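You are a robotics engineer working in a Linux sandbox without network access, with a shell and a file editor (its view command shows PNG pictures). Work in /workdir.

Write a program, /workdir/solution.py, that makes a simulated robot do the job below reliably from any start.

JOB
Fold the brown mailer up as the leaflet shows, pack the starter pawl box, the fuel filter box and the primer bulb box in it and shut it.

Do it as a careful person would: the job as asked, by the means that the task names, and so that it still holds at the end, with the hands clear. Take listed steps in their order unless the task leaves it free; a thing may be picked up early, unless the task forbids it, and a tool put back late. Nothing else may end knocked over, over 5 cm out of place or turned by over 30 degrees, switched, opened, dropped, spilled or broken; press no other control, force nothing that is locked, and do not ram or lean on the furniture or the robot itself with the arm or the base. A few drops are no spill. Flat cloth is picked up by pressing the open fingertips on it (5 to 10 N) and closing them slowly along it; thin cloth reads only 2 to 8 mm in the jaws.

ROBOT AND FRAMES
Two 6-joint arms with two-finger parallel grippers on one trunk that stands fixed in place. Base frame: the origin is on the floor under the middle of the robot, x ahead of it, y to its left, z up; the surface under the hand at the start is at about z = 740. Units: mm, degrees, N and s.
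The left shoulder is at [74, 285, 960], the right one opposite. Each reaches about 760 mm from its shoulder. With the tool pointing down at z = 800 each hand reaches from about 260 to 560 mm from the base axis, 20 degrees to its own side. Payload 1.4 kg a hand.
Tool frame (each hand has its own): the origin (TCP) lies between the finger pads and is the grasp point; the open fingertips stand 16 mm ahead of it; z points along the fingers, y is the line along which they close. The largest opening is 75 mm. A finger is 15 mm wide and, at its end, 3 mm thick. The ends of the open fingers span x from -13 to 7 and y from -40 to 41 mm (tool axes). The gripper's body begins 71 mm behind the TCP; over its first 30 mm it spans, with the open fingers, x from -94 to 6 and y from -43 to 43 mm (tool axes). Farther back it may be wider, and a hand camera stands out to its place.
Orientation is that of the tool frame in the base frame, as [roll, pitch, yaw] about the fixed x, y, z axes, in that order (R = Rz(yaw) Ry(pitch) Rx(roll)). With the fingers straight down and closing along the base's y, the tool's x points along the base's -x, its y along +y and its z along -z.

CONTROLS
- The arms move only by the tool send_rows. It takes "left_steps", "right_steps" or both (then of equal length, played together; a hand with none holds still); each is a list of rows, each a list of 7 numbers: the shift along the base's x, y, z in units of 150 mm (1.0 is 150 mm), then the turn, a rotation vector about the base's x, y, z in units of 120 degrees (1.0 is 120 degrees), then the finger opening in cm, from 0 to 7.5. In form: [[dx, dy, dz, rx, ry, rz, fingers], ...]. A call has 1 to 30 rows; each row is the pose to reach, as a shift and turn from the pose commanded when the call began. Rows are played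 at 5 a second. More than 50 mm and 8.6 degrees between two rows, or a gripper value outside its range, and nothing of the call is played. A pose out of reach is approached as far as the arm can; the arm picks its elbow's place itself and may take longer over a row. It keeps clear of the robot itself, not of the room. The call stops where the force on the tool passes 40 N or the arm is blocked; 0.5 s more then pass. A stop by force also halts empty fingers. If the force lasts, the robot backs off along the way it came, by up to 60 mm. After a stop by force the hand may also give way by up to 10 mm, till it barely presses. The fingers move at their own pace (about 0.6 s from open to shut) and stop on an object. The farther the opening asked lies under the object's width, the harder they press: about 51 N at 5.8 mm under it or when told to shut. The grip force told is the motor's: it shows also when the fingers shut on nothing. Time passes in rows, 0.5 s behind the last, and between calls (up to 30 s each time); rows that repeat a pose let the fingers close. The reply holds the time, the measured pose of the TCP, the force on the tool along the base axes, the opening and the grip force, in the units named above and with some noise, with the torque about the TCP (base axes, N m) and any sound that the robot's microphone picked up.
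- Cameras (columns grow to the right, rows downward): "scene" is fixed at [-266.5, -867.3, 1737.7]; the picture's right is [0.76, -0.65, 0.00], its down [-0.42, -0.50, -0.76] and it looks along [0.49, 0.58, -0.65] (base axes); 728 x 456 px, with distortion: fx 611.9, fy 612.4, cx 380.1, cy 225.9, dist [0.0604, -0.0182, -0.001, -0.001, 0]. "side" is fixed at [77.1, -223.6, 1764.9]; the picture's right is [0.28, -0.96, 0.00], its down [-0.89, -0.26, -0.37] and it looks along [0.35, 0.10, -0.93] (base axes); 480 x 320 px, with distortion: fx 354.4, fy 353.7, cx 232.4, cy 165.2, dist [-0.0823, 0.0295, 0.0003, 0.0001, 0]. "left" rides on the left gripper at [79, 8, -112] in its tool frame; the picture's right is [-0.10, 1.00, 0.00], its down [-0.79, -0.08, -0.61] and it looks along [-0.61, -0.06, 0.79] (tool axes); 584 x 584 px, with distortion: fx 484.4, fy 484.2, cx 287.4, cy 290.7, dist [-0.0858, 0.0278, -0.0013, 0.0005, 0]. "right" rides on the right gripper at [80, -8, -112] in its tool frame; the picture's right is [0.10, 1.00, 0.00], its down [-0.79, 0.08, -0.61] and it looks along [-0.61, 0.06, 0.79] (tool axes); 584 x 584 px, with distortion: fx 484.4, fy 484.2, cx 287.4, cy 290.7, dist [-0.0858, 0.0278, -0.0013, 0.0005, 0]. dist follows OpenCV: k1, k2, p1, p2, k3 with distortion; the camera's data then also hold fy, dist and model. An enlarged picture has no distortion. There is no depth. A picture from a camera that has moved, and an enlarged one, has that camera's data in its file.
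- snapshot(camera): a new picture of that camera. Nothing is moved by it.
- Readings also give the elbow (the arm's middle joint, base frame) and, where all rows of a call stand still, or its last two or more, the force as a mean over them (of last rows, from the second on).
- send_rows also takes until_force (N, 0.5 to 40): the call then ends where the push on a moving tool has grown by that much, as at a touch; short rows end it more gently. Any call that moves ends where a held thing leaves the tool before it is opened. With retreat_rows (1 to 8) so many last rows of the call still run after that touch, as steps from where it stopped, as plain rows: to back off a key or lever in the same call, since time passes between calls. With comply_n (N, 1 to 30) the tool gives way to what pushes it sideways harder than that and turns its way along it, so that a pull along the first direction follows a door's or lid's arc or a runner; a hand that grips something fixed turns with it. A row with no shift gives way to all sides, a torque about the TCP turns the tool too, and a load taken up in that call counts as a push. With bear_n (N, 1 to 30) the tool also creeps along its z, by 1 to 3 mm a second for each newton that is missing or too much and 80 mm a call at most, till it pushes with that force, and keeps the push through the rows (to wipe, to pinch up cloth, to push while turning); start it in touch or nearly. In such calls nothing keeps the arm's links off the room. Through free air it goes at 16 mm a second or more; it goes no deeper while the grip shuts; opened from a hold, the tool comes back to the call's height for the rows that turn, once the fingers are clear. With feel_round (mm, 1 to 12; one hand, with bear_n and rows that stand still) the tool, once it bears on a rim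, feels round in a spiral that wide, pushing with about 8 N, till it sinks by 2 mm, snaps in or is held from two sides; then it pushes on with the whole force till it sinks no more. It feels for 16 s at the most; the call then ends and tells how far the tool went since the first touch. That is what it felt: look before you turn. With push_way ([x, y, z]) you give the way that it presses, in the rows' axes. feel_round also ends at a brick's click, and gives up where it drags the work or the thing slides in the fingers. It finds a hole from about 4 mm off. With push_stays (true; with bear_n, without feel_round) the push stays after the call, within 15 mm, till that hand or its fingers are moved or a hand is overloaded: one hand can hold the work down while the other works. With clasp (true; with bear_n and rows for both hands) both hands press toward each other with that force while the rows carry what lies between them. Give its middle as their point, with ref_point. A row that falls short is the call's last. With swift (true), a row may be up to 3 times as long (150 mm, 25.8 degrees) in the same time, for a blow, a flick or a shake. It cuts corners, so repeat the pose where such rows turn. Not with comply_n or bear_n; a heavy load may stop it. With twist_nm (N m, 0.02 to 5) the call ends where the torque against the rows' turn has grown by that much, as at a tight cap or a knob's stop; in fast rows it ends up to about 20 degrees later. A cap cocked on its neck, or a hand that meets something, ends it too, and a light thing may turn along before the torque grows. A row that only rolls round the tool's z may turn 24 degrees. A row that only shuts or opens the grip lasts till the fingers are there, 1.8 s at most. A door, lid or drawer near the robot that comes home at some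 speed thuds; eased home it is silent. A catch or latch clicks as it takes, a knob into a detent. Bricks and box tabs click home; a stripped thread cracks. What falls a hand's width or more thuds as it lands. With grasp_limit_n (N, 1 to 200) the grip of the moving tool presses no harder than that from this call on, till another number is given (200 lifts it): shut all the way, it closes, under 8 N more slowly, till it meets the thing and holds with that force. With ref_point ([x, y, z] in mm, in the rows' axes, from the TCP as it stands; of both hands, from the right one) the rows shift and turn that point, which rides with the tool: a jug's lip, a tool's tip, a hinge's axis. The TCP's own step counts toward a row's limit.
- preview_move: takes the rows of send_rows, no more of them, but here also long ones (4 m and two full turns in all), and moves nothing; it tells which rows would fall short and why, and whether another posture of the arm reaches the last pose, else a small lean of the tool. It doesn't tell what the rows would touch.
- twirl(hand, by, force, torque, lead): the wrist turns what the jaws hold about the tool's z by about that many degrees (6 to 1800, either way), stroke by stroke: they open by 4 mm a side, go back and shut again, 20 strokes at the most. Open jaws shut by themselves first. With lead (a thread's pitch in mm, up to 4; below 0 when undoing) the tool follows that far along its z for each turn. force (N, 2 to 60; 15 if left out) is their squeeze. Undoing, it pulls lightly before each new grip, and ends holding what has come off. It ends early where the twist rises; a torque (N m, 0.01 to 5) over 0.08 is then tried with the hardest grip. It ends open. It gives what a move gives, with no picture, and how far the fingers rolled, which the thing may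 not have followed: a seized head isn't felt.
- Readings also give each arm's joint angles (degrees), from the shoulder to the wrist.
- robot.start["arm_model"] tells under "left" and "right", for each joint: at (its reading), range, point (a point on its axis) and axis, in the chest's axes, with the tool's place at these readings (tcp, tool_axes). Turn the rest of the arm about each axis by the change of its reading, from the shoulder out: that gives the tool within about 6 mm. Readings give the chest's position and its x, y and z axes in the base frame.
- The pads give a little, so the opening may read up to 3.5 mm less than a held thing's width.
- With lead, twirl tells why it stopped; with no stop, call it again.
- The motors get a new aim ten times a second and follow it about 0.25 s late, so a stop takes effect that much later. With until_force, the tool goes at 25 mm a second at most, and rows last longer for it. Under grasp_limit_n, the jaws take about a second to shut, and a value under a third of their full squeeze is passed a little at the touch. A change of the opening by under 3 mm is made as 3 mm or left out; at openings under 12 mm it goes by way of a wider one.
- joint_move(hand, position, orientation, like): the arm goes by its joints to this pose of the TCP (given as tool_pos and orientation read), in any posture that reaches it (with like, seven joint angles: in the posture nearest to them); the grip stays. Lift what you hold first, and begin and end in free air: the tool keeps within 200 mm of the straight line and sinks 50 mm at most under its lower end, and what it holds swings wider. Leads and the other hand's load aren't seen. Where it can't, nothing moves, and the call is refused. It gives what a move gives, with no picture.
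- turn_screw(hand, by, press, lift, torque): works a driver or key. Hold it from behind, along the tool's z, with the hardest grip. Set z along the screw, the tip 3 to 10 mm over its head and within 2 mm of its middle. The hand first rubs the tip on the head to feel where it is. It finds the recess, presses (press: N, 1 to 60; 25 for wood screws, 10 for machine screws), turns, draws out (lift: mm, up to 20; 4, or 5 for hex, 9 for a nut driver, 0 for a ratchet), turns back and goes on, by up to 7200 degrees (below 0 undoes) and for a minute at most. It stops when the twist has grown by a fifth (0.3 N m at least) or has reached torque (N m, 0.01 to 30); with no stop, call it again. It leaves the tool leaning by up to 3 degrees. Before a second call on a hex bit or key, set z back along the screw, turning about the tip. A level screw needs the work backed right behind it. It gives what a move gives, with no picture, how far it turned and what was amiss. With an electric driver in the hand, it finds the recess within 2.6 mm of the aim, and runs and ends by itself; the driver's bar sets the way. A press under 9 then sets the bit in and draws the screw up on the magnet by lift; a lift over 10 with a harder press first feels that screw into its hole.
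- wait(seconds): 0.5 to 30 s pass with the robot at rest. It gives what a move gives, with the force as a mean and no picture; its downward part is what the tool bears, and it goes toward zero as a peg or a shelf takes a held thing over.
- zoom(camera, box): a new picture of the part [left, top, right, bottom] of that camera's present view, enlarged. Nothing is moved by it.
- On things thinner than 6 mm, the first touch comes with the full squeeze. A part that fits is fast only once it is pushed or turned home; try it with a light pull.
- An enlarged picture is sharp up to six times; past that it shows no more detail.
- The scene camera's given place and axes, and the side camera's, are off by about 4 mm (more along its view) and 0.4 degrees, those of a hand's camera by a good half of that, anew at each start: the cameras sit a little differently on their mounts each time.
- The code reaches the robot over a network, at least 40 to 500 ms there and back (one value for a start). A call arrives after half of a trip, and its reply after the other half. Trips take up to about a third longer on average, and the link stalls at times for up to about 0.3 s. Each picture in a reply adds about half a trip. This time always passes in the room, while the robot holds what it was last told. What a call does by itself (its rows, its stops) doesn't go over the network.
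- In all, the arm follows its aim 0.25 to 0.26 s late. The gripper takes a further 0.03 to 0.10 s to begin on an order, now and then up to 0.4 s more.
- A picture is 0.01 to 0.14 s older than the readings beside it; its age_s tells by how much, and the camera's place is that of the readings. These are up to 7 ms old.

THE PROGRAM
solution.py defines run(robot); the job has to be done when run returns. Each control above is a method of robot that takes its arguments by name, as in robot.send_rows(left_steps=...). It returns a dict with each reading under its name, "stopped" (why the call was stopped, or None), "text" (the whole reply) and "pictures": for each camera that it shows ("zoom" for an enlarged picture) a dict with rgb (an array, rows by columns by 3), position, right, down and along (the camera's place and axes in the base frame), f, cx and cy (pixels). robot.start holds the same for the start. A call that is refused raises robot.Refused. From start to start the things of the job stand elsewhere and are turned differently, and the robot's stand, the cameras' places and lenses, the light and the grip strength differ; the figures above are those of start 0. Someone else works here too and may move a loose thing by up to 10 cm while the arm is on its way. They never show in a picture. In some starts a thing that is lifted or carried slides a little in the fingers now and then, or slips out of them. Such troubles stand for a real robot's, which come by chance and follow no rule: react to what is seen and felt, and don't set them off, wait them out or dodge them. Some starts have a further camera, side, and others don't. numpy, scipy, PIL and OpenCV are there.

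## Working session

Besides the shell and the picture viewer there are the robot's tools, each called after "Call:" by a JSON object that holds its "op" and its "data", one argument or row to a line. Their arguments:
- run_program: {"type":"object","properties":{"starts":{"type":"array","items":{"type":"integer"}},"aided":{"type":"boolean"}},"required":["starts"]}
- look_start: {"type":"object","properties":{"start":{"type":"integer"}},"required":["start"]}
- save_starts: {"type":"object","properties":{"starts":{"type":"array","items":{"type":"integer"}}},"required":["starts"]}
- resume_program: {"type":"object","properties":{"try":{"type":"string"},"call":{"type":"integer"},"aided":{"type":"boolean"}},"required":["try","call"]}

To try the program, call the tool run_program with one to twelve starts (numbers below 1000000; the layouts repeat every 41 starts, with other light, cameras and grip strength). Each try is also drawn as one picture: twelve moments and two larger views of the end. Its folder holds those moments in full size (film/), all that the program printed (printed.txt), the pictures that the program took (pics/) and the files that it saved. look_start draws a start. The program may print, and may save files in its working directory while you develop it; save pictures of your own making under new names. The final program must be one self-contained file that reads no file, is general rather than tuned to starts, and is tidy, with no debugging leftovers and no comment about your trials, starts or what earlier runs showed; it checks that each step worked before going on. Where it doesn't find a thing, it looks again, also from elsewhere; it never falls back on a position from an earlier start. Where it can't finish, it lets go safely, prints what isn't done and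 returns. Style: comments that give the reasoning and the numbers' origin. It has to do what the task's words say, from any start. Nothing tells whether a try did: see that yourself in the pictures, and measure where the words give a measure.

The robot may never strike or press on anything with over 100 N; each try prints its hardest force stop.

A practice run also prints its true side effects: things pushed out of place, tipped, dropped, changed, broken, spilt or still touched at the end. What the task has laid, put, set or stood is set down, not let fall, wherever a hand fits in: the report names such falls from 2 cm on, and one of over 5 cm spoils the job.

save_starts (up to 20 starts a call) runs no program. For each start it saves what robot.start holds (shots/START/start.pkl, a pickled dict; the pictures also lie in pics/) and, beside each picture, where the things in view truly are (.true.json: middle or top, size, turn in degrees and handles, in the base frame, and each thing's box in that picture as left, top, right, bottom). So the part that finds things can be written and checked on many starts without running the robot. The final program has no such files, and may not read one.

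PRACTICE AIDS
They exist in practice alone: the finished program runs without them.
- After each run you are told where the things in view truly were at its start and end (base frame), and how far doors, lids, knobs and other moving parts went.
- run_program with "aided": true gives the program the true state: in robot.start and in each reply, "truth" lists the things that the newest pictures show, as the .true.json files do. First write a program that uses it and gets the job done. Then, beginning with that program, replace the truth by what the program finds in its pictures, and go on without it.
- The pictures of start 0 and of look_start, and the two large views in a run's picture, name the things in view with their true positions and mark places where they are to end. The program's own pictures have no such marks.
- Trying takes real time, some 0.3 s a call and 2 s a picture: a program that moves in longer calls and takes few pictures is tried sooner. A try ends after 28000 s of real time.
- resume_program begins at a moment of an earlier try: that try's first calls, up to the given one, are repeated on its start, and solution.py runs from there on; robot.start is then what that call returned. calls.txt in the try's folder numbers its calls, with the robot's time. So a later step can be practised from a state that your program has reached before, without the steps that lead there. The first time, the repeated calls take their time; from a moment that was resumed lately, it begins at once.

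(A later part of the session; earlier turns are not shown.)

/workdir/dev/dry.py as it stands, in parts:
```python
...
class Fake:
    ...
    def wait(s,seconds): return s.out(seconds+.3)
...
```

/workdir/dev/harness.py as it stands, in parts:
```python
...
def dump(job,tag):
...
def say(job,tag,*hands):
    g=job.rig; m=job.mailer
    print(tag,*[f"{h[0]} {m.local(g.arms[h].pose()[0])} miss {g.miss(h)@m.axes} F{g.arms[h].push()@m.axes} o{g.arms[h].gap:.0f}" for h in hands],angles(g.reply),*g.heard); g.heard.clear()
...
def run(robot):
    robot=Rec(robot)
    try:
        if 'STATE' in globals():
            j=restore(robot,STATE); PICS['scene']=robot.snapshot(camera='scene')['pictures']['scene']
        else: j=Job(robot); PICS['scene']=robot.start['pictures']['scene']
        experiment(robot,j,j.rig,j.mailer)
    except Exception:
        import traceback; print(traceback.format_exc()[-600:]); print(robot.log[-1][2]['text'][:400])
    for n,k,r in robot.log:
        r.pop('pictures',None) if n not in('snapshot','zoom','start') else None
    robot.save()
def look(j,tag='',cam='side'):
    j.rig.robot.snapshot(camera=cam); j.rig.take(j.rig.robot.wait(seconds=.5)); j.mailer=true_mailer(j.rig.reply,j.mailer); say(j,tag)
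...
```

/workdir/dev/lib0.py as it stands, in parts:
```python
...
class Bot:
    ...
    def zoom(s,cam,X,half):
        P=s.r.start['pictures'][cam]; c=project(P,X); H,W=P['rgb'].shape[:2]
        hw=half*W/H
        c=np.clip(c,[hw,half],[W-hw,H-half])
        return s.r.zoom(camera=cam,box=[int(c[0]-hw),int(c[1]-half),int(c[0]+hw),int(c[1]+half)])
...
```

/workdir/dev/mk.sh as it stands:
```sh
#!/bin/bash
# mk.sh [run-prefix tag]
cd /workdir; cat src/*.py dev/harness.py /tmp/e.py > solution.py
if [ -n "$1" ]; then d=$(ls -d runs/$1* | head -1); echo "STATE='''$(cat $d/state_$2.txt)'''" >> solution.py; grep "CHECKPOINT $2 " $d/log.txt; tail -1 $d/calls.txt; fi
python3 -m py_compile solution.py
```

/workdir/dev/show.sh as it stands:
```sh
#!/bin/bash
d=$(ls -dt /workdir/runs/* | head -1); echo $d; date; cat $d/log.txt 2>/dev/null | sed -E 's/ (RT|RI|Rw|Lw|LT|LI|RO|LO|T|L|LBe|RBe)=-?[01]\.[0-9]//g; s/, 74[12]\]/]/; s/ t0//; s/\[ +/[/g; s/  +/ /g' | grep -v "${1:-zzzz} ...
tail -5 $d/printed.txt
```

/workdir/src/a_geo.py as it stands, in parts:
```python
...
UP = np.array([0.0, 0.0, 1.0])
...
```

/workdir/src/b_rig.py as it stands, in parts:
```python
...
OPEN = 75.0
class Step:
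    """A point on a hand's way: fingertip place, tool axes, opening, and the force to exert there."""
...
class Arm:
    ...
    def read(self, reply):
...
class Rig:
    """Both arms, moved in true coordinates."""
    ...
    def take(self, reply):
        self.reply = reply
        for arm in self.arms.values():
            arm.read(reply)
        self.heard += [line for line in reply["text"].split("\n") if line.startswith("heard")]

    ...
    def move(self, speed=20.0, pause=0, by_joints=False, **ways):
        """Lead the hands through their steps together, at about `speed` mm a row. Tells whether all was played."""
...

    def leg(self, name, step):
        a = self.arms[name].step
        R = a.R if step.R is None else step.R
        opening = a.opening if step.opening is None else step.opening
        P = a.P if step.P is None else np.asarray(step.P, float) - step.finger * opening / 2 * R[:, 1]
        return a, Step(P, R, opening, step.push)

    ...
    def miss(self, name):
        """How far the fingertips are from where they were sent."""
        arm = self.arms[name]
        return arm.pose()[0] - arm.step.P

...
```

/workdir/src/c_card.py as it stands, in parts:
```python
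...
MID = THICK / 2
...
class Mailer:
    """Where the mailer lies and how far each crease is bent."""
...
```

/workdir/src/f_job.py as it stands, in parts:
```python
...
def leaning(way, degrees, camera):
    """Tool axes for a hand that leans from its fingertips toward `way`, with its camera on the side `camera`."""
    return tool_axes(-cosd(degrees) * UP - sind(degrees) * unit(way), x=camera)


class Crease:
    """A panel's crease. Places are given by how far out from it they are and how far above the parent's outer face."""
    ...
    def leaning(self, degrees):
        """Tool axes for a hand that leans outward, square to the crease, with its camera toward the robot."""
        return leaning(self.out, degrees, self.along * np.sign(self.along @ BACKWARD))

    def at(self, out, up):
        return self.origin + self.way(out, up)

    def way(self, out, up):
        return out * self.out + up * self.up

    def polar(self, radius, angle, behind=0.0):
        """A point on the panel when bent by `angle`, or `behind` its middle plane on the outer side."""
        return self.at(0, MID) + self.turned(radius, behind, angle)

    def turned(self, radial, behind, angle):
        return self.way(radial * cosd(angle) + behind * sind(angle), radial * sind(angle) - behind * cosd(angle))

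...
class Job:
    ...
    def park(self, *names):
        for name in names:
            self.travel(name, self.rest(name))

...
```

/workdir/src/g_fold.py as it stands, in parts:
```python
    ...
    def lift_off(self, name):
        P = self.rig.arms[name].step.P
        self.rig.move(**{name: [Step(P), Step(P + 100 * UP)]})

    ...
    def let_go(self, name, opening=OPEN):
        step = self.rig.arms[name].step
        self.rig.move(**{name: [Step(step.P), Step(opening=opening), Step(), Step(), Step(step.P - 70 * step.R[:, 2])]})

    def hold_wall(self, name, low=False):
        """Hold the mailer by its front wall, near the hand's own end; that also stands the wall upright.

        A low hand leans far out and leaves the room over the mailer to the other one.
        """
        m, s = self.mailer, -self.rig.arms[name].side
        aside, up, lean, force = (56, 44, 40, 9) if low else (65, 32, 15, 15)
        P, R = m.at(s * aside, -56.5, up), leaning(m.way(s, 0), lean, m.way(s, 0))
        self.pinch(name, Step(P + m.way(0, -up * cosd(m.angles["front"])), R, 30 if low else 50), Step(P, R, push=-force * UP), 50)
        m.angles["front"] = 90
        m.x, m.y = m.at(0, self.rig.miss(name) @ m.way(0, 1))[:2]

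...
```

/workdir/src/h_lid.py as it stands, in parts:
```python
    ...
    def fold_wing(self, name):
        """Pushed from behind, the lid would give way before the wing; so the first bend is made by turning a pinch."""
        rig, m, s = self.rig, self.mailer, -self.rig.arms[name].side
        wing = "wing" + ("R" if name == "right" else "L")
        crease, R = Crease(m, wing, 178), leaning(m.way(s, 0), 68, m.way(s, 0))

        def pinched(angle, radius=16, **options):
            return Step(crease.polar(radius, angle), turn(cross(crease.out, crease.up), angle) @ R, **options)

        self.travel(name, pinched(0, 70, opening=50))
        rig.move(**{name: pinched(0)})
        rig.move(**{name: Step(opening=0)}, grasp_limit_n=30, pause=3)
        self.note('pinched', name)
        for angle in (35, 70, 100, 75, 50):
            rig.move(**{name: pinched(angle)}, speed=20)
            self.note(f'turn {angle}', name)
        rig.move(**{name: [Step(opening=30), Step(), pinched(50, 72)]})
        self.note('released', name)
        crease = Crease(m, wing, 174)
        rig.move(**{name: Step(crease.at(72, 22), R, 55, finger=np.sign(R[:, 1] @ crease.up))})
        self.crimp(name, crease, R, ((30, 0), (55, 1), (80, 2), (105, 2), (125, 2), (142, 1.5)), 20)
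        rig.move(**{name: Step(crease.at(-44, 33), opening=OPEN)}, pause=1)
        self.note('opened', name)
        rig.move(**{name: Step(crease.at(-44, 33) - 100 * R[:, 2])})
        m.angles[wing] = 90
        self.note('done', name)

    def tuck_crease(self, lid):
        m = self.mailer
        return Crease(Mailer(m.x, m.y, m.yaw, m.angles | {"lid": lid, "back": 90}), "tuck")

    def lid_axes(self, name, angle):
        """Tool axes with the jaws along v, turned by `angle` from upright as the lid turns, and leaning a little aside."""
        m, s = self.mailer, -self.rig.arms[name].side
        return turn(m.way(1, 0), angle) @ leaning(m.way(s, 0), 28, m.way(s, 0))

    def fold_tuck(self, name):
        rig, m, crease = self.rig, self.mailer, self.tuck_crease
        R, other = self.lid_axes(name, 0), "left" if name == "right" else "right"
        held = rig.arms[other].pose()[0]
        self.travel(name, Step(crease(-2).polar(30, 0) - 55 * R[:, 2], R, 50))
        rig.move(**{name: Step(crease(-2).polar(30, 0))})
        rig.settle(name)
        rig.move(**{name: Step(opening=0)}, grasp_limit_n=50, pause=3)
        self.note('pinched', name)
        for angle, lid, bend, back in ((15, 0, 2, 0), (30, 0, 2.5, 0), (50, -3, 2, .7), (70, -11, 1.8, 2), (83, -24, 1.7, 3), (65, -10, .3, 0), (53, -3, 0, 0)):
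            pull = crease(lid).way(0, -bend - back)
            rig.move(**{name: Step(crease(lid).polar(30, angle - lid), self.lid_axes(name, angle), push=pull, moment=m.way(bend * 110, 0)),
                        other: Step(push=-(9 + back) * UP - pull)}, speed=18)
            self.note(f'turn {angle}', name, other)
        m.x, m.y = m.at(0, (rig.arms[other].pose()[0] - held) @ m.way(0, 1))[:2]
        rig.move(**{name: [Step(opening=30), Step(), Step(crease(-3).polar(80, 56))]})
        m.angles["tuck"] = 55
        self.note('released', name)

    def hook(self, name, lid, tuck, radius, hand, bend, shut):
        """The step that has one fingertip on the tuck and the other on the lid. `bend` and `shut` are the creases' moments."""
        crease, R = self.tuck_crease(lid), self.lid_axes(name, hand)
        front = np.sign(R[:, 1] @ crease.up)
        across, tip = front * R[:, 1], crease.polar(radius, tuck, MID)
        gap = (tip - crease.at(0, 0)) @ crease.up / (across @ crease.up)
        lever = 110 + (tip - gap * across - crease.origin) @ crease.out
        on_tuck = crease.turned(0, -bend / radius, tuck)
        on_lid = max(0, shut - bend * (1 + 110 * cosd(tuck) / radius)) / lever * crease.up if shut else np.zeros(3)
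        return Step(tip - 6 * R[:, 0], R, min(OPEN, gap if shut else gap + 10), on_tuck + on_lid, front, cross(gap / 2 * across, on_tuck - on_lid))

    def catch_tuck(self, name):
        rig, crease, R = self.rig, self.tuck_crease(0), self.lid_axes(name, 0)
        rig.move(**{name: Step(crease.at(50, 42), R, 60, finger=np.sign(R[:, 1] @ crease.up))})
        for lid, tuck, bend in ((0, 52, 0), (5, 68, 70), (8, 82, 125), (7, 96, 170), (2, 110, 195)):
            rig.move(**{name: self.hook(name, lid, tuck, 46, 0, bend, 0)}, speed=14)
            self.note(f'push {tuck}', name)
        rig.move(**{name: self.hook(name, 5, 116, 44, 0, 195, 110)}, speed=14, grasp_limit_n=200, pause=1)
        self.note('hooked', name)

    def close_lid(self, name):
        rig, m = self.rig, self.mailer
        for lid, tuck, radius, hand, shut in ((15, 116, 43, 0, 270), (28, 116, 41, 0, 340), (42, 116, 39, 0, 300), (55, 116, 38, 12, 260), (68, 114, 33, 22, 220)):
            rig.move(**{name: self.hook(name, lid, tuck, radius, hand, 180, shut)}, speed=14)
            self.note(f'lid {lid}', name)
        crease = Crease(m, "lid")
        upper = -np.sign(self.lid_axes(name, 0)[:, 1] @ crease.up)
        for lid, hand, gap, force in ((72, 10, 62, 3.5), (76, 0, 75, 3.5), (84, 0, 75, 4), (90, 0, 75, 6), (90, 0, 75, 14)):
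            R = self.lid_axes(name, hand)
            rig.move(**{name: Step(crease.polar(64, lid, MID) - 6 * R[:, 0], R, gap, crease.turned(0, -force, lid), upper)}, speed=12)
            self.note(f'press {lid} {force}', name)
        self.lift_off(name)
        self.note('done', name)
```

```bash
cd /workdir && python3 - <<'E'
s=open('src/h_lid.py').read()
s=s.replace("(142, 1.5)), 20)","(142, 1.5)), 14)")
s=s.replace('''    def tuck_crease(self, lid):
        m = self.mailer
        return Crease(Mailer(m.x, m.y, m.yaw, m.angles | {"lid": lid, "back": 90}), "tuck")''','''    def tuck_crease(self, lid, aside=0.0):
        m = self.mailer
        return Crease(Mailer(m.x, m.y, m.yaw, m.angles | {"lid": lid, "back": 90}), "tuck", aside)''')
s=s.replace("def lid_axes(self, name, angle):","def lid_axes(self, name, angle, lean=28):").replace("leaning(m.way(s, 0), 28, m.way(s, 0))","leaning(m.way(s, 0), lean, m.way(s, 0))")
s=s.replace('''        rig, m, crease = self.rig, self.mailer, self.tuck_crease
        R, other = self.lid_axes(name, 0), "left" if name == "right" else "right"
''','''        rig, m = self.rig, self.mailer

        def crease(lid):
            return self.tuck_crease(lid, -30 * rig.arms[name].side)

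        R, other = self.lid_axes(name, 0, 42), "left" if name == "right" else "right"
''').replace("self.lid_axes(name, angle), push=pull","self.lid_axes(name, angle, 42), push=pull")
open('src/h_lid.py','w').write(s)
E
cat > /tmp/e.py <<'E'
def experiment(robot,j,g,m):
    j.hold_wall('left'); j.fold_wing('right'); j.let_go('left',40); j.hold_wall('right',True); j.fold_wing('left'); dump(j,'wings')
    j.fold_tuck('left'); dump(j,'tuck'); j.catch_tuck('left'); j.let_go('right',30); j.park('right'); say(j,'free','left'); robot.zoom(camera='side',box=[130,90,250,190]); dump(j,'hooked')
    j.close_lid('left'); j.park('left'); look(j); robot.zoom(camera='side',box=[130,90,250,190]); g.take(robot.wait(seconds=20)); look(j)
E
dev/mk.sh 070 packed; python3 dev/dry.py 070 | tail -1
```

```text
CHECKPOINT packed clock 755.7 calls 60
448 869.8 s zoom
calls 59 time 101
```

Call:
{"op": "resume_program", "data": {
  "try": "070_start2",
  "call": 385,
  "aided": true
}}

```text
start 2: the program ran to its end; ended at 903 s after 77 calls; force stops 0; side effects: none; picture: runs/077_start2/film.png
truly, at the start (base frame, mm): brown mailer middle [376.0, -56.0, 741.0], turned 164.0 degrees; starter pawl box middle [261.0, 216.0, 751.0], turned 105.0 degrees; brown mailer inside top [375.0, -60.0, 743.0], turned 164.0 degrees; fuel filter box middle [390.0, 234.0, 752.0], turned -103.0 degrees; primer bulb box middle [212.0, -384.0, 750.0], turned -133.0 degrees; brown mailer right front ear middle [285.0, 60.0, 741.0], turned to -0.0 degrees (shut 90.0, open 0.0); brown mailer back wall middle [352.0, -141.0, 741.0], turned to -0.0 degrees (shut 90.0, open 0.0); brown mailer lid middle [328.0, -224.0, 741.0], turned to -0.0 degrees (shut 90.0, open 0.0);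 brown mailer right back ear middle [237.0, -106.0, 741.0], turned to 0.0 degrees (shut 90.0, open 0.0); brown mailer right lid wing middle [222.0, -194.0, 741.0], turned to 0.0 degrees (shut 90.0, open 0.0); brown mailer front wall middle [400.0, 28.0, 741.0], turned to 0.0 degrees (shut 90.0, open 0.0); brown mailer right outer wall middle [251.0, -20.0, 741.0], turned to -0.0 degrees (shut 90.0, open 0.0); brown mailer tuck flap middle [305.0, -303.0, 741.0], turned to -0.0 degrees (shut 90.0, open 0.0); brown mailer right wall top middle [217.0, -11.0, 741.0], turned to 0.0 degrees (shut 90.0, open 0.0); brown mailer right inner wall middle [185.0, -1.0, 741.0], turned to 0.0 degrees (shut 90.0, open 0.0); brown mailer left lid wing middle [434.0, -255.0, 741.0], turned to 0.0 degrees (shut 90.0, open 0.0)
truly, at the end (base frame, mm): brown mailer middle [392.0, -2.0, 741.0], turned -92.0 degrees; starter pawl box middle [394.0, 5.0, 754.0], turned -3.0 degrees; brown mailer inside top [396.0, -2.0, 743.0], turned -92.0 degrees; fuel filter box middle [397.0, 52.0, 755.0], turned 177.0 degrees; primer bulb box middle [401.0, -52.0, 753.0], turned 178.0 degrees; brown mailer tuck flap middle [426.0, -3.0, 925.0], turned to 68.3 degrees (shut 90.0, open 0.0); brown mailer lid middle [450.0, -4.0, 859.0], turned to -1.5 degrees (shut 90.0, open 0.0); brown mailer left lid wing middle [431.0, 85.0, 860.0], turned to 86.7 degrees (shut 90.0, open 0.0); brown mailer right lid wing middle [423.0, -91.0, 861.0], turned to 88.0 degrees (shut 90.0, open 0.0); brown mailer back wall middle [448.0, -4.0, 773.0], turned to 89.8 degrees (shut 90.0, open 0.0); brown mailer left wall top middle [396.0, 93.0, 804.0], turned to 93.7 degrees (shut 90.0, open 0.0); brown mailer right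 wall top middle [388.0, -97.0, 805.0], turned to 86.4 degrees (shut 90.0, open 0.0); brown mailer left inner wall middle [396.0, 89.0, 773.0], turned to 85.6 degrees (shut 90.0, open 0.0); brown mailer right inner wall middle [388.0, -93.0, 774.0], turned to 92.9 degrees (shut 90.0, open 0.0); brown mailer front wall middle [335.0, 1.0, 773.0], turned to 90.4 degrees (shut 90.0, open 0.0); brown mailer left outer wall middle [396.0, 97.0, 773.0], turned to 89.6 degrees (shut 90.0, open 0.0)
truly, parts that move: brown mailer right front ear turns from 90 (shut) to 0 (open) degrees: -0 at the start, -0 to -0 on the way, -0 at the end; brown mailer back wall turns from 90 (shut) to 0 (open) degrees: -0 at the start, -0 to 90.1 on the way, 89.8 at the end; brown mailer lid turns from 90 (shut) to 0 (open) degrees: -0 at the start, -15.4 to 6.5 on the way, -1.5 at the end; brown mailer right back ear turns from 90 (shut) to 0 (open) degrees: 0 at the start, 0 to 0 on the way, 0 at the end; brown mailer right lid wing turns from 90 (shut) to 0 (open) degrees: 0 at the start, 0 to 167.1 on the way, 88 at the end; brown mailer front wall turns from 90 (shut) to 0 (open) degrees: 0 at the start, 0 to 91.1 on the way, 90.4 at the end; brown mailer right outer wall turns from 90 (shut) to 0 (open) degrees: -0 at the start, -0 to 89.6 on the way, 89.6 at the end; brown mailer tuck flap turns from 90 (shut) to 0 (open) degrees: -0 at the start, -2.6 to 133.3 on the way, 68.3 at the end
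```

```bash
cd /workdir && dev/show.sh zzz 'RO|RT|RI|LO|LT|LI|RFe|RBe|LBe|LFe' | grep -A100 -B2 'CHECKPOINT wings'
```

```text
opened l [-43.8 30.5 118.2] miss [-0.8 1.1 -2.7] F[0.2 -0. -0.1] o74 M[397, 3] -91.0 F=90.4 B=89.8 L=-2.8 Rw=88.1 Lw=86.9
done l [-135.2 27.8 158.9] miss [0.5 -1.6 0.5] F[-0.2 0. 0.1] o74 M[397, 3] -91.0 F=90.5 B=90.0 Rw=88.1 Lw=86.8
CHECKPOINT wings clock 854.1 calls 48
travel left 0.0 1 [47.1 31.6]
pinched l [-30.2 61.4 205.1] miss [-0.2 0.1 1. ] F[0.2 0.1 -0.3] o3 M[397, 3] -91.0 F=90.5 B=90.0 Rw=88.1 Lw=86.8
turn 15 l [-30.6 49.7 203.6] miss [-0.6 0.9 0.4] F[1.9 4. -2.2] o2 r [54.1 -55.5 45.6] miss [-1.9 1.3 1.6] F[-0.3 -1.3 -8.8] o2 M[397, 3] -91.0 F=90.5 B=90.0 T=14.3 Rw=88.1 Lw=86.8
turn 30 l [-31.5 42.6 200.1] miss [-1.5 1.1 -0.1] F[3. 6.4 -3.3] o2 r [54.1 -55.6 45.6] miss [-1.9 1.2 1.6] F[-0.2 -1.9 -8.7] o2 M[396, 4] -91.0 F=90.4 B=89.6 T=29.5 Rw=88.1 Lw=86.8
turn 50 l [-30.9 38.8 192.6] miss [-0.9 -0.5 -0.7] F[1.4 5.3 -0.7] o2 r [54. -55.6 45.5] miss [-2. 1.1 1.5] F[-0.2 -2. -9.4] o2 M[396, 4] -91.0 F=90.4 B=89.1 T=51.3 Rw=88.1 Lw=86.8
turn 70 l [-30.8 50.3 181.5] miss [-0.8 1.1 -0.9] F[-3.7 -2. 2. ] o2 r [53.4 -56.2 45.8] miss [-2.6 0.6 1.8] F[0.2 -3.2 -9.5] o2 M[396, 4] -91.0 F=90.2 B=87.4 L=-6.8 T=79.1 Rw=88.1 Lw=86.8
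turn 83 l [-31. 72. 169.4] miss [-1. 0.7 1. ] F[-0.2 3. -0.6] o2 r [52.6 -55.5 46.3] miss [-3.4 1.3 2.3] F[0.5 -3.8 -8.9] o2 M[396, 4] -91.0 F=90.1 B=85.1 L=-15.4 T=103.1 Rw=88.1 Lw=86.8
turn 65 l [-30.8 48. 185. ] miss [-0.8 -0.3 -0.2] F[1. 1.5 -0.7] o2 r [53.8 -56.8 44.9] miss [-2.2 -0. 0.9] F[-0. 0.1 -8.3] o2 M[396, 4] -91.0 F=90.1 B=87.8 L=-6.1 T=73.5 Rw=88.1 Lw=86.8
turn 53 l [-31.6 37.8 191.9] miss [-1.6 -0.5 -0.3] F[0.3 0.3 -0.2] o2 r [54. -57. 44.8] miss [-2. -0.2 0.8] F[-0.2 0.4 -8.7] o2 M[396, 4] -91.0 F=90.2 B=89.4 T=55.5 Rw=88.1 Lw=86.8
released l [-29.5 -0.6 224.8] miss [0.5 1.1 2.6] F[-0.2 -0.3 0.1] o30 M[396, 4] -91.0 F=90.2 B=89.4 T=52.1 Rw=88.1 Lw=86.8
CHECKPOINT tuck clock 875.0 calls 61
push 52 l [2. 42.4 207.2] miss [-3.3 -2.2 0.7] F[0.8 0.5 -1.1] o47 M[396, 4] -91.0 F=90.3 B=89.4 L=-2.3 T=62.2 Rw=88.1 Lw=86.8
push 68 l [2.5 26. 188.7] miss [-2.8 -4.3 -2.7] F[0.7 0.3 -1.8] o54 M[396, 4] -91.0 F=90.3 B=89.9 L=3.0 T=76.3 Rw=88.1 Lw=86.8
push 82 l [2.5 23. 177.6] miss [-2.7 -0.9 0.1] F[0.6 0.5 -2.8] o57 M[396, 4] -91.0 F=90.3 B=90.1 L=4.2 T=86.5 Rw=88.1 Lw=86.8
push 96 l [2.6 34.8 175.8] miss [-2.7 8. 8.5] F[1.4 1. -5.9] o57 M[396, 4] -91.0 F=90.3 B=90.1 T=95.4 Rw=88.1 Lw=86.8
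push 110 l [2.1 48. 174.3] miss [-3.2 10.9 13.2] F[1.3 0.8 -4.9] o57 M[396, 4] -91.0 F=90.3 B=88.9 L=-6.7 T=102.5 Rw=88.1 Lw=86.8
hooked l [3.8 48.3 174.5] miss [-1.5 18.9 19.3] F[1.7 0.1 -6. ] o42 M[396, 4] -91.0 F=90.4 B=88.9 L=-3.8 T=102.4 Rw=88.1 Lw=86.8
travel right 0.0 1 [13.6 122.4]
free l [3.8 48.2 174.5] miss [-1.5 18.8 19.2] F[1.7 0.1 -6. ] o42 M[396, 4] -91.0 F=90.4 B=88.9 L=-3.8 T=102.4 Rw=88.1 Lw=86.7
CHECKPOINT hooked clock 893.0 calls 71
lid 15 l [4.6 31.8 175.6] miss [-0.7 16. 29.4] F[2.8 0.1 -9.6] o42 M[396, 4] -91.0 F=90.4 B=89.7 L=3.6 T=94.0 Rw=88.0 Lw=86.7
lid 28 l [5. 25.2 174.4] miss [-0.3 23.4 42.5] F[4.8 0.3 -14.1] o45 M[396, 4] -91.0 F=90.4 B=89.8 L=6.5 T=93.1 Rw=88.0 Lw=86.7
lid 42 l [7. 42.5 172.5] miss [1.7 50.3 59.2] F[6.8 0.5 -17.2] o50 M[396, 4, 747] -91.0 t6 F=90.4 B=89.8 L=6.1 T=105.0 Rw=88.0 Lw=86.7
lid 55 l [8.4 54.9 164.8] miss [3.1 71.9 66.7] F[4.7 -1.7 -11.9] o51 M[397, 3, 751] -91.0 t10 F=90.4 B=89.8 L=6.1 T=124.8 Rw=88.0 Lw=86.7
lid 68 l [9.8 50.1 162.6] miss [4.5 75.1 78.7] F[3.5 -2.2 -9.4] o48 M[397, 3, 748] -91.0 t7 F=90.4 B=89.8 L=6.0 T=133.3 Rw=88.0 Lw=86.7
 name, r in rows.items()}, **options)
 ~~~~~~~~~^^^^^^^^^^^^^^^^^^^^^^^^^^^^^^^^^^^^^^^^^^^^^^^^^^^^^^^^^^^^^^^^^^^
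 File "solution.py", line 366, in play
 self.lost_track(HANDS if self.reply["stopped"] else fine)
 ~~~~~~~~~~~~~~~^^^^^^^^^^^^^^^^^^^^^^^^^^^^^^^^^^^^^^^^^^
 File "solution.py", line 1369, in _lost
 raise Trouble('STOP '+str(self.reply['stopped'])+str([l for l in self.reply['text'].split('\n') if 'reach' in l]))
<run_path>.Trouble: STOP stopped in row 4 (left hand): the arm was blocked (hand on something outside); the commanded pose is now the measured one[]

clock: 902.6
left_tool_pos: [438.0, -7.5, 921.0]
left_orientation: [142.4, 31.6, 75.9]
left_ft_force: [0.9, 0.1, 0.8]
left_wrist_torque: [-0.04, -0.07, 0.01]
left_opening: 62.4
left_grip_force: 0.0
left_joint angles: [41.3, 17.3, 0.0, 111.2, 4.1, 84.8, -49.5]
left_elbow: [134.1, 235.2, 1211.9]
right_tool_pos: [244.8, -437.7, 956.2]
right_orientation: [179.5, 10.2, 163.2]
right_ft_force: [0.2, -0.1
```

```bash
cd /workdir && python3 - <<'E'
s=open('src/h_lid.py').read()
s=s.replace("min(OPEN, gap if shut else gap + 10)","min(OPEN, gap) if shut else OPEN")
s=s.replace("Step(crease.at(50, 42), R, 60,","Step(crease.at(50, 42), R, OPEN,")
s=s.replace("((0, 52, 0), (5, 68, 70), (8, 82, 125), (7, 96, 170), (2, 110, 195))","((0, 52, 0), (4, 68, 70), (6, 82, 125), (5, 96, 170), (2, 110, 195))").replace("self.hook(name, lid, tuck, 46, 0, bend, 0)","self.hook(name, lid, tuck, 44, 0, bend, 0)")
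open('src/h_lid.py','w').write(s)
E
cat > /tmp/e.py <<'E'
def experiment(robot,j,g,m):
    j.catch_tuck('left'); j.let_go('right',30); j.park('right'); say(j,'free','left'); robot.zoom(camera='side',box=[130,90,250,190]); dump(j,'hooked')
    j.close_lid('left'); j.park('left'); look(j); robot.zoom(camera='side',box=[130,90,250,190]); g.take(robot.wait(seconds=20)); look(j)
E
dev/mk.sh 077 tuck; python3 dev/dry.py 077 | tail -1
```

```text
CHECKPOINT tuck clock 875.0 calls 61
462 902.6 s send_rows
calls 29 time 62
```

Call:
{"op": "resume_program", "data": {
  "try": "077_start2",
  "call": 446,
  "aided": true
}}

```text
start 2: the program ran to its end; ended at 944 s after 29 calls; force stops 0; side effects: none; picture: runs/078_start2/film.png
truly, at the start (base frame, mm): brown mailer middle [376.0, -56.0, 741.0], turned 164.0 degrees; starter pawl box middle [261.0, 216.0, 751.0], turned 105.0 degrees; brown mailer inside top [375.0, -60.0, 743.0], turned 164.0 degrees; fuel filter box middle [390.0, 234.0, 752.0], turned -103.0 degrees; primer bulb box middle [212.0, -384.0, 750.0], turned -133.0 degrees; brown mailer right front ear middle [285.0, 60.0, 741.0], turned to -0.0 degrees (shut 90.0, open 0.0); brown mailer back wall middle [352.0, -141.0, 741.0], turned to -0.0 degrees (shut 90.0, open 0.0); brown mailer lid middle [328.0, -224.0, 741.0], turned to -0.0 degrees (shut 90.0, open 0.0); brown mailer right back ear middle [237.0, -106.0, 741.0], turned to 0.0 degrees (shut 90.0, open 0.0); brown mailer right lid wing middle [222.0, -194.0, 741.0], turned to 0.0 degrees (shut 90.0, open 0.0); brown mailer front wall middle [400.0, 28.0, 741.0], turned to 0.0 degrees (shut 90.0, open 0.0); brown mailer right outer wall middle [251.0, -20.0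, 741.0], turned to -0.0 degrees (shut 90.0, open 0.0); brown mailer tuck flap middle [305.0, -303.0, 741.0], turned to -0.0 degrees (shut 90.0, open 0.0); brown mailer right wall top middle [217.0, -11.0, 741.0], turned to 0.0 degrees (shut 90.0, open 0.0); brown mailer right inner wall middle [185.0, -1.0, 741.0], turned to 0.0 degrees (shut 90.0, open 0.0); brown mailer left lid wing middle [434.0, -255.0, 741.0], turned to 0.0 degrees (shut 90.0, open 0.0)
truly, at the end (base frame, mm): brown mailer middle [349.0, 1.0, 741.0], turned -89.0 degrees; starter pawl box middle [352.0, 8.0, 754.0], turned 1.0 degrees; brown mailer inside top [353.0, 1.0, 743.0], turned -89.0 degrees; fuel filter box middle [353.0, 55.0, 755.0], turned -179.0 degrees; primer bulb box middle [363.0, -51.0, 753.0], turned -178.0 degrees; brown mailer left lid wing middle [369.0, 89.0, 854.0], turned to 86.6 degrees (shut 90.0, open 0.0); brown mailer left wall top middle [347.0, 96.0, 804.0], turned to 93.6 degrees (shut 90.0, open 0.0); brown mailer right lid wing middle [372.0, -87.0, 854.0], turned to 87.9 degrees (shut 90.0, open 0.0); brown mailer right wall top middle [351.0, -95.0, 805.0], turned to 86.3 degrees (shut 90.0, open 0.0); brown mailer left outer wall middle [347.0, 99.0, 773.0], turned to 89.6 degrees (shut 90.0, open 0.0); brown mailer right outer wall middle [351.0, -98.0, 773.0], turned to 89.6 degrees (shut 90.0, open 0.0); brown mailer left inner wall middle [347.0, 92.0, 773.0], turned to 85.7 degrees (shut 90.0, open 0.0); brown mailer right inner wall middle [351.0, -91.0, 774.0], turned to 93.0 degrees (shut 90.0, open 0.0); brown mailer tuck flap middle [357.0, 1.0, 924.0], turned to 52.2 degrees (shut 90.0, open 0.0)
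truly, parts that move: brown mailer right front ear turns from 90 (shut) to 0 (open) degrees: -0 at the start, -0 to -0 on the way, -0 at the end; brown mailer back wall turns from 90 (shut) to 0 (open) degrees: -0 at the start, -0 to 91.2 on the way, 91.2 at the end; brown mailer lid turns from 90 (shut) to 0 (open) degrees: -0 at the start, -15.4 to 20.4 on the way, 10.7 at the end; brown mailer right back ear turns from 90 (shut) to 0 (open) degrees: 0 at the start, 0 to 0 on the way, 0 at the end; brown mailer right lid wing turns from 90 (shut) to 0 (open) degrees: 0 at the start, 0 to 167.1 on the way, 87.9 at the end; brown mailer front wall turns from 90 (shut) to 0 (open) degrees: 0 at the start, 0 to 91.1 on the way, 90.5 at the end; brown mailer right outer wall turns from 90 (shut) to 0 (open) degrees: -0 at the start, -0 to 89.6 on the way, 89.6 at the end; brown mailer tuck flap turns from 90 (shut) to 0 (open) degrees: -0 at the start, -2.6 to 103.1 on the way, 52.2 at the end
```

```bash
cd /workdir && dev/show.sh zzz 'RO|RT|RI|LO|LT|LI|RFe|RBe|LBe|LFe'
```

```text
/workdir/runs/078_start2
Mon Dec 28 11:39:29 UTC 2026
push 52 l [5.6 58.6 206.3] miss [0.3 -1.6 1.1] F[0.1 0. -0.4] o75 M[396, 4] -91.0 F=90.3 B=89.4 L=-2.6 T=52.2 Rw=88.1 Lw=86.8
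push 68 l [0.6 40.8 182.5] miss [-4.7 -4.2 -9.3] F[0.1 -0.1 0. ] o75 M[396, 4] -91.0 F=90.3 B=89.4 L=-2.6 T=52.1 Rw=88.1 Lw=86.8
push 82 l [-2.3 34.5 164.3] miss [-7.6 -4.1 -15.1] F[0.2 0.1 -0.2] o75 M[396, 4] -91.0 F=90.3 B=89.4 L=-2.6 T=52.1 Rw=88.1 Lw=86.8
push 96 l [-2.1 42.9 156.8] miss [-7.4 1.9 -12.8] F[0. 0.1 -0.5] o75 M[396, 4] -91.0 F=90.4 B=89.4 L=-2.6 T=52.1 Rw=88.1 Lw=86.8
push 110 l [-2.5 55.3 146.6] miss [-7.8 6.5 -15.3] F[0. 0. 0.1] o75 M[396, 4] -91.0 F=90.4 B=89.4 L=-2.6 T=52.1 Rw=88.1 Lw=86.8
hooked l [-5.2 37.1 139.1] miss [-10.5 7.8 -16.1] F[0.3 -0.3 -0.4] o42 M[396, 4] -91.0 F=90.5 B=90.5 T=46.4 Rw=88.1 Lw=86.8
travel right 0.0 1 [13.6 122.4]
free l [-5.1 36.6 139.1] miss [-10.4 7.2 -16.2] F[0.3 -0.2 -0.2] o42 M[395, 4] -90.0 F=90.5 B=90.6 T=46.4 Rw=88.0 Lw=86.7
CHECKPOINT hooked clock 893.6 calls 11
lid 15 l [-4.4 18.5 135.8] miss [-9.7 2.6 -10.4] F[0.5 -0.9 -1.4] o42 M[379, 3] -89.0 F=90.5 B=91.2 T=45.0 Rw=88.0 Lw=86.7
lid 28 l [-2.7 12.1 131.1] miss [-8. 10.3 -0.8] F[0.8 -2. -2.2] o43 M[371, 2] -89.0 F=90.5 B=91.2 T=53.4 Rw=88.0 Lw=86.7
lid 42 l [-2.3 5.8 116.5] miss [-7.6 13.6 3.3] F[1. -1.4 -3.2] o51 M[369, 1] -89.0 F=90.5 B=91.2 T=72.1 Rw=88.0 Lw=86.7
lid 55 l [-1.2 -1.3 110. ] miss [-6.5 15.7 12. ] F[2.1 0.8 -5.6] o51 M[369, 1] -89.0 F=90.5 B=91.2 L=11.2 T=75.8 Rw=88.0 Lw=86.7
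lid 68 l [-1.3 2.5 105.5] miss [-6.6 27.5 21.5] F[3.4 2.2 -6.5] o51 M[371, 0] -88.0 F=90.5 B=91.2 L=18.0 T=82.1 Rw=88.0 Lw=86.7
press 72 3.5 l [6.5 -11.6 99.3] miss [1.2 22.3 15.4] F[0.5 -3.4 -3.3] o62 M[368, -1] -89.0 F=90.5 B=91.2 L=16.2 T=87.1 Rw=88.0 Lw=86.7
press 76 3.5 l [6.3 -12.7 103.7] miss [1. 29. 18.6] F[0.9 -3.7 -3. ] o75 M[368, -1] -89.0 F=90.5 B=91.2 L=8.2 T=87.0 Rw=88.0 Lw=86.7
press 84 4 l [6.2 -11.2 104.3] miss [0.9 32.4 28. ] F[5.5 -1. -12.6] o75 M[368, -1] -89.0 F=90.5 B=91.2 L=8.3 T=87.5 Rw=88.0 Lw=86.7
press 90 6 l [5.9 -9.1 103.2] miss [0.6 35.1 33.5] F[6.3 0.5 -16.7] o75 M[369, -1, 743] -89.0 t1 F=90.5 B=90.4 L=11.6 T=87.6 Rw=88.0 Lw=86.7
press 90 14 l [2.5 -5.2 96.5] miss [-2.8 39. 26.8] F[4.7 -0.8 -20.5] o75 M[369, -1, 749] -89.0 t8 F=90.5 B=90.1 L=20.4 T=87.5 Rw=88.0 Lw=86.7
done l [1.6 -41.8 167.2] miss [-3.7 2.4 -2.5] F[-0.2 -0. 0.6] o75 M[349, 1] -89.0 F=90.5 B=91.2 L=10.7 T=52.2 Rw=87.9 Lw=86.6
travel left 0.0 2 [1.9 124.4]
 M[349, 1] -89.0 T=52.2 Rw=87.9 Lw=86.6
 M[349, 1] -89.0 T=52.2 Rw=87.9 Lw=86.6
```

```bash
cd /workdir && python3 - <<'E'
s=open('src/h_lid.py').read()
s=s.replace("Step(crease.at(50, 42), R, OPEN,","Step(crease.at(48, 28), R, OPEN,")
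s=s.replace("((0, 52, 0), (4, 68, 70), (6, 82, 125), (5, 96, 170), (2, 110, 195))","((-3.5, 54, 10), (1, 68, 70), (4, 82, 125), (4, 96, 170), (1, 110, 195))").replace("self.hook(name, lid, tuck, 44, 0, bend, 0)","self.hook(name, lid, tuck, 43, 0, bend, 0)")
open('src/h_lid.py','w').write(s)
E
dev/mk.sh 077 tuck; python3 dev/dry.py 077 | tail -1
```

```text
CHECKPOINT tuck clock 875.0 calls 61
462 902.6 s send_rows
calls 29 time 62
```

Call:
{"op": "resume_program", "data": {
  "try": "077_start2",
  "call": 446,
  "aided": true
}}

```text
start 2: the program ran to its end; ended at 944 s after 29 calls; force stops 0; side effects: none; picture: runs/079_start2/film.png
truly, at the start (base frame, mm): brown mailer middle [376.0, -56.0, 741.0], turned 164.0 degrees; starter pawl box middle [261.0, 216.0, 751.0], turned 105.0 degrees; brown mailer inside top [375.0, -60.0, 743.0], turned 164.0 degrees; fuel filter box middle [390.0, 234.0, 752.0], turned -103.0 degrees; primer bulb box middle [212.0, -384.0, 750.0], turned -133.0 degrees; brown mailer right front ear middle [285.0, 60.0, 741.0], turned to -0.0 degrees (shut 90.0, open 0.0); brown mailer back wall middle [352.0, -141.0, 741.0], turned to -0.0 degrees (shut 90.0, open 0.0); brown mailer lid middle [328.0, -224.0, 741.0], turned to -0.0 degrees (shut 90.0, open 0.0); brown mailer right back ear middle [237.0, -106.0, 741.0], turned to 0.0 degrees (shut 90.0, open 0.0); brown mailer right lid wing middle [222.0, -194.0, 741.0], turned to 0.0 degrees (shut 90.0, open 0.0); brown mailer front wall middle [400.0, 28.0, 741.0], turned to 0.0 degrees (shut 90.0, open 0.0); brown mailer right outer wall middle [251.0, -20.0, 741.0], turned to -0.0 degrees (shut 90.0, open 0.0); brown mailer tuck flap middle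 [305.0, -303.0, 741.0], turned to -0.0 degrees (shut 90.0, open 0.0); brown mailer right wall top middle [217.0, -11.0, 741.0], turned to 0.0 degrees (shut 90.0, open 0.0); brown mailer right inner wall middle [185.0, -1.0, 741.0], turned to 0.0 degrees (shut 90.0, open 0.0); brown mailer left lid wing middle [434.0, -255.0, 741.0], turned to 0.0 degrees (shut 90.0, open 0.0)
truly, at the end (base frame, mm): brown mailer middle [386.0, 3.0, 741.0], turned -91.0 degrees; starter pawl box middle [389.0, 9.0, 754.0], turned -1.0 degrees; primer bulb box middle [397.0, -47.0, 753.0], turned 180.0 degrees; brown mailer left lid wing middle [384.0, 90.0, 822.0], turned to 88.1 degrees (shut 90.0, open 0.0); brown mailer left wall top middle [386.0, 98.0, 804.0], turned to 93.7 degrees (shut 90.0, open 0.0); brown mailer right lid wing middle [382.0, -85.0, 822.0], turned to 88.1 degrees (shut 90.0, open 0.0); brown mailer right wall top middle [385.0, -93.0, 805.0], turned to 86.4 degrees (shut 90.0, open 0.0); brown mailer left outer wall middle [387.0, 101.0, 773.0], turned to 89.6 degrees (shut 90.0, open 0.0); brown mailer right front ear middle [354.0, -92.0, 771.0], turned to 89.5 degrees (shut 90.0, open 0.0); brown mailer left inner wall middle [386.0, 94.0, 773.0], turned to 85.7 degrees (shut 90.0, open 0.0); brown mailer right outer wall middle [384.0, -96.0, 773.0], turned to 89.6 degrees (shut 90.0, open 0.0); brown mailer right inner wall middle [385.0, -89.0, 774.0], turned to 92.9 degrees (shut 90.0, open 0.0); brown mailer right back ear middle [415.0, -93.0, 771.0], turned to 89.5 degrees (shut 90.0, open 0.0); brown mailer tuck flap middle [332.0, 3.0, 863.0], turned to 66.0 degrees (shut 90.0, open 0.0)
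truly, parts that move: brown mailer right front ear turns from 90 (shut) to 0 (open) degrees: -0 at the start, -0 to 89.5 on the way, 89.5 at the end; brown mailer back wall turns from 90 (shut) to 0 (open) degrees: -0 at the start, -0 to 91.2 on the way, 91.2 at the end; brown mailer lid turns from 90 (shut) to 0 (open) degrees: -0 at the start, -1.7 to 85.7 on the way, 48.7 at the end; brown mailer right back ear turns from 90 (shut) to 0 (open) degrees: 0 at the start, 0 to 89.5 on the way, 89.5 at the end; brown mailer right lid wing turns from 90 (shut) to 0 (open) degrees: 0 at the start, 0 to 88.9 on the way, 88.1 at the end; brown mailer front wall turns from 90 (shut) to 0 (open) degrees: 0 at the start, 0 to 91.2 on the way, 91 at the end; brown mailer right outer wall turns from 90 (shut) to 0 (open) degrees: -0 at the start, -0 to 89.6 on the way, 89.6 at the end; brown mailer tuck flap turns from 90 (shut) to 0 (open) degrees: -0 at the start, -0 to 131.5 on the way, 66 at the end
```

```bash
cd /workdir && dev/show.sh zzz 'RO|RT|RI|LO|LT|LI|RFe|RBe|LBe|LFe'
```

```text
/workdir/runs/079_start2
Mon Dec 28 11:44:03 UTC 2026
push 54 l [3.1 67.5 208.4] miss [-2.1 -0.9 3.1] F[0.6 0.2 -1.1] o75 M[396, 4] -91.0 F=90.3 B=89.5 T=53.1 Rw=88.1 Lw=86.8
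push 68 l [3.5 49.4 191.4] miss [-1.8 -3.1 -2.5] F[0.4 0. -1.6] o75 M[396, 4] -91.0 F=90.3 B=90.7 L=4.9 T=65.3 Rw=88.1 Lw=86.8
push 82 l [3. 40.8 177. ] miss [-2.3 -2.8 -4.3] F[0.1 0.4 -2. ] o75 M[396, 4] -91.0 F=90.3 B=90.8 L=8.1 T=80.9 Rw=88.1 Lw=86.8
push 96 l [2.8 41.6 166.4] miss [-2.5 -2.1 -4.3] F[0.1 1. -2.6] o75 M[396, 4] -91.0 F=90.3 B=90.8 L=8.3 T=95.7 Rw=88.1 Lw=86.8
push 110 l [2. 51.3 161.6] miss [-3.3 -0.1 -1.4] F[0.7 1.8 -2.9] o75 M[396, 4] -91.0 F=90.4 B=90.6 L=4.2 T=109.3 Rw=88.1 Lw=86.8
hooked l [2.4 29.2 149.3] miss [-2.9 -0.2 -5.9] F[0.2 0.9 -2.9] o42 M[396, 4] -91.0 F=90.4 B=90.1 L=7.5 T=120.1 Rw=88.1 Lw=86.8
travel right 0.0 1 [13.6 122.4]
free l [2. 29. 148.9] miss [-3.3 -0.4 -6.4] F[0.1 0.8 -2.3] o42 M[396, 4] -91.0 F=90.4 B=90.2 L=7.4 T=120.2 Rw=88.0 Lw=86.7
CHECKPOINT hooked clock 893.8 calls 11
lid 15 l [2.2 15.8 143.4] miss [-3.1 -0. -2.8] F[0. -0.5 -1.8] o42 M[395, 4] -91.0 F=90.4 B=91.2 L=14.7 T=118.5 Rw=88.0 Lw=86.7
lid 28 l [2.7 5.3 132.8] miss [-2.6 3.5 0.9] F[0. -1.1 -3. ] o42 M[394, 4] -91.0 F=90.4 B=91.2 L=24.4 T=119.7 Rw=88.0 Lw=86.7
lid 42 l [1.6 0.1 113.7] miss [-3.7 7.9 0.5] F[0. -1. -2.9] o49 M[391, 5] -91.0 F=90.4 B=91.2 L=31.6 T=127.2 Rw=88.0 Lw=86.7
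lid 55 l [0.8 -9.6 100.3] miss [-4.5 7.5 2.2] F[0.4 0.2 -2.4] o49 M[391, 5] -91.0 F=90.4 B=91.2 L=44.3 T=127.6 Rw=88.0 Lw=88.0
lid 68 l [-0.2 -12. 89. ] miss [-5.5 13. 5. ] F[0.1 0.5 -0.7] o46 M[390, 5] -91.0 F=90.4 B=91.2 L=53.6 T=131.5 Rw=88.2 Lw=88.2
press 72 3.5 l [4.1 -15.3 94.6] miss [-1.2 18.6 10.7] F[0.3 -3.4 -2.3] o60 M[389, 4] -90.0 F=90.4 B=91.2 L=46.7 T=119.8 Rw=88.1 Lw=88.0
press 76 3.5 l [3.7 -29.7 88.7] miss [-1.6 12.1 3.6] F[-0.5 -2.5 -0.1] o75 M[387, 3] -91.0 F=90.4 B=91.2 L=60.3 T=90.2 Rw=88.4 Lw=88.4
press 84 4 l [3.6 -33.2 79.3] miss [-1.7 10.5 2.9] F[1.3 -1.2 -4.6] o75 M[387, 3] -91.0 F=90.4 B=91.2 L=74.1 T=76.1 Rw=88.7 Lw=88.7
press 90 6 l [4. -34.7 71.9] miss [-1.3 9.5 2.2] F[1. -0.5 -6.4] o75 M[387, 3] -91.0 F=90.4 B=91.2 L=83.5 T=68.1 Rw=88.9 Lw=88.9
press 90 14 l [3.3 -34.7 69.5] miss [-2. 9.5 -0.2] F[0.5 -1.3 -12.4] o75 M[387, 3] -91.0 F=91.2 B=91.2 L=85.7 T=58.7 Rw=88.9 Lw=88.9
done l [2.7 -43.2 166.8] miss [-2.6 1.1 -2.9] F[-0.2 -0. 0.6] o75 M[386, 3] -91.0 F=91.0 B=91.2 L=48.7 T=66.0 Rw=88.1 Lw=88.1
travel left 0.0 2 [1.9 124.4]
 M[386, 3] -91.0 Rw=88.1 Lw=88.1
 M[386, 3] -91.0 T=66.0 Rw=88.1 Lw=88.1
```

```bash
cd /workdir && python3 - <<'E'
s=open('src/b_rig.py').read()
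s=s.replace('''    def leg(self, name, step):''','''    def lead(self, name, steps, most=20.0, **options):
        """Follow steps under a load that is only roughly known: each is aimed beyond by what the last ones fell short."""
        beyond = np.zeros(3)
        for step in steps:
            self.move(**{name: Step(step.P + beyond, step.R, step.opening, step.push, step.finger)}, **options)
            self.note(f'lead {beyond}', name)
            beyond = beyond - .7 * (self.miss(name) + beyond)
            beyond *= min(1, most / np.linalg.norm(beyond))

    def leg(self, name, step):''')
open('src/b_rig.py','w').write(s)
s=open('src/h_lid.py').read()
a=s.index("    def close_lid")
s=s[:a]+'''    def close_lid(self, name):
        rig, m = self.rig, self.mailer
        steps = [self.hook(name, lid, tuck, radius, hand, 170, shut) for lid, tuck, radius, hand, shut in (
            (14, 114, 43, 0, 280), (24, 114, 42, 0, 370), (34, 114, 41, 0, 380), (45, 114, 39, 4, 360), (56, 114, 38, 14, 330), (67, 114, 35, 23, 300), (76, 112, 32, 28, 280))]
        crease = Crease(m, "lid")
        upper = -np.sign(self.lid_axes(name, 0)[:, 1] @ crease.up)
        for lid, hand, gap in ((78, 14, 54), (80, 0, 62), (82, -8, 75)):
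            R = self.lid_axes(name, hand)
            steps.append(Step(crease.polar(66, lid, MID) - 6 * R[:, 0], R, gap, crease.turned(0, -4, lid), upper))
        rig.lead(name, steps, speed=14)
        for force in (6, 14):
            rig.move(**{name: Step(crease.polar(66, 90, MID) - 6 * R[:, 0], push=-force * UP, finger=upper)}, speed=12)
            self.note(f'press {force}', name)
        self.lift_off(name)
        self.note('done', name)
'''
open('src/h_lid.py','w').write(s)
s=open('dev/harness.py').read()
s=s.replace("        experiment(robot,j,j.rig,j.mailer)","        Rig.note=lambda g,tag,*h: say(j,tag,*h)\n        experiment(robot,j,j.rig,j.mailer)")
open('dev/harness.py','w').write(s)
E
cat > /tmp/e.py <<'E'
def experiment(robot,j,g,m):
    j.catch_tuck('left'); j.let_go('right',30); j.park('right'); say(j,'free','left')
    j.close_lid('left'); j.park('left'); look(j); robot.zoom(camera='side',box=[130,90,250,190]); g.take(robot.wait(seconds=20)); look(j)
E
dev/mk.sh 077 tuck; python3 dev/dry.py 077 | tail -3
```

```text
CHECKPOINT tuck clock 875.0 calls 61
462 902.6 s send_rows
 M[396, 4, 741] -91.0 t0 F=90.2 B=89.4 L=-1.7 T=52.1 RO=89.6 RT=86.4 RI=92.9 LT=93.7 Rw=88.1 Lw=86.8

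calls 30 time 63
```

Call:
{"op": "resume_program", "data": {
  "try": "077_start2",
  "call": 446,
  "aided": true
}}

```text
start 2: the program ran to its end; ended at 946 s after 30 calls; force stops 0; side effects: none; picture: runs/080_start2/film.png
truly, at the start (base frame, mm): brown mailer middle [376.0, -56.0, 741.0], turned 164.0 degrees; starter pawl box middle [261.0, 216.0, 751.0], turned 105.0 degrees; brown mailer inside top [375.0, -60.0, 743.0], turned 164.0 degrees; fuel filter box middle [390.0, 234.0, 752.0], turned -103.0 degrees; primer bulb box middle [212.0, -384.0, 750.0], turned -133.0 degrees; brown mailer right front ear middle [285.0, 60.0, 741.0], turned to -0.0 degrees (shut 90.0, open 0.0); brown mailer back wall middle [352.0, -141.0, 741.0], turned to -0.0 degrees (shut 90.0, open 0.0); brown mailer lid middle [328.0, -224.0, 741.0], turned to -0.0 degrees (shut 90.0, open 0.0); brown mailer right back ear middle [237.0, -106.0, 741.0], turned to 0.0 degrees (shut 90.0, open 0.0); brown mailer right lid wing middle [222.0, -194.0, 741.0], turned to 0.0 degrees (shut 90.0, open 0.0); brown mailer front wall middle [400.0, 28.0, 741.0], turned to 0.0 degrees (shut 90.0, open 0.0); brown mailer right outer wall middle [251.0, -20.0, 741.0], turned to -0.0 degrees (shut 90.0, open 0.0); brown mailer tuck flap middle [305.0, -303.0, 741.0], turned to -0.0 degrees (shut 90.0, open 0.0); brown mailer right wall top middle [217.0, -11.0, 741.0], turned to 0.0 degrees (shut 90.0, open 0.0); brown mailer right inner wall middle [185.0, -1.0, 741.0], turned to 0.0 degrees (shut 90.0, open 0.0); brown mailer left lid wing middle [434.0, -255.0, 741.0], turned to 0.0 degrees (shut 90.0, open 0.0)
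truly, at the end (base frame, mm): brown mailer middle [385.0, 2.0, 741.0], turned -90.0 degrees; primer bulb box middle [396.0, -49.0, 753.0], turned -179.0 degrees; brown mailer left wall top middle [385.0, 98.0, 804.0], turned to 93.7 degrees (shut 90.0, open 0.0); brown mailer right wall top middle [386.0, -93.0, 805.0], turned to 86.4 degrees (shut 90.0, open 0.0); brown mailer right front ear middle [354.0, -93.0, 772.0], turned to 89.5 degrees (shut 90.0, open 0.0); brown mailer left outer wall middle [385.0, 101.0, 773.0], turned to 89.6 degrees (shut 90.0, open 0.0); brown mailer right outer wall middle [386.0, -96.0, 773.0], turned to 89.6 degrees (shut 90.0, open 0.0); brown mailer left inner wall middle [385.0, 94.0, 773.0], turned to 85.7 degrees (shut 90.0, open 0.0); brown mailer left lid wing middle [386.0, 90.0, 779.0], turned to 89.0 degrees (shut 90.0, open 0.0); brown mailer right inner wall middle [385.0, -89.0, 774.0], turned to 92.9 degrees (shut 90.0, open 0.0); brown mailer right lid wing middle [387.0, -85.0, 779.0], turned to 89.1 degrees (shut 90.0, open 0.0); brown mailer right back ear middle [416.0, -93.0, 771.0], turned to 89.5 degrees (shut 90.0, open 0.0)
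truly, parts that move: brown mailer right front ear turns from 90 (shut) to 0 (open) degrees: -0 at the start, -0 to 89.5 on the way, 89.5 at the end; brown mailer back wall turns from 90 (shut) to 0 (open) degrees: -0 at the start, -0 to 91.2 on the way, 91 at the end; brown mailer lid turns from 90 (shut) to 0 (open) degrees: -0 at the start, -1.7 to 91.4 on the way, 91.4 at the end; brown mailer right back ear turns from 90 (shut) to 0 (open) degrees: 0 at the start, 0 to 89.5 on the way, 89.5 at the end; brown mailer right lid wing turns from 90 (shut) to 0 (open) degrees: 0 at the start, 0 to 89.1 on the way, 89.1 at the end; brown mailer front wall turns from 90 (shut) to 0 (open) degrees: 0 at the start, 0 to 90.4 on the way, 89.3 at the end; brown mailer right outer wall turns from 90 (shut) to 0 (open) degrees: -0 at the start, -0 to 89.6 on the way, 89.6 at the end; brown mailer tuck flap turns from 90 (shut) to 0 (open) degrees: -0 at the start, -0 to 120.5 on the way, 88.1 at the end
```

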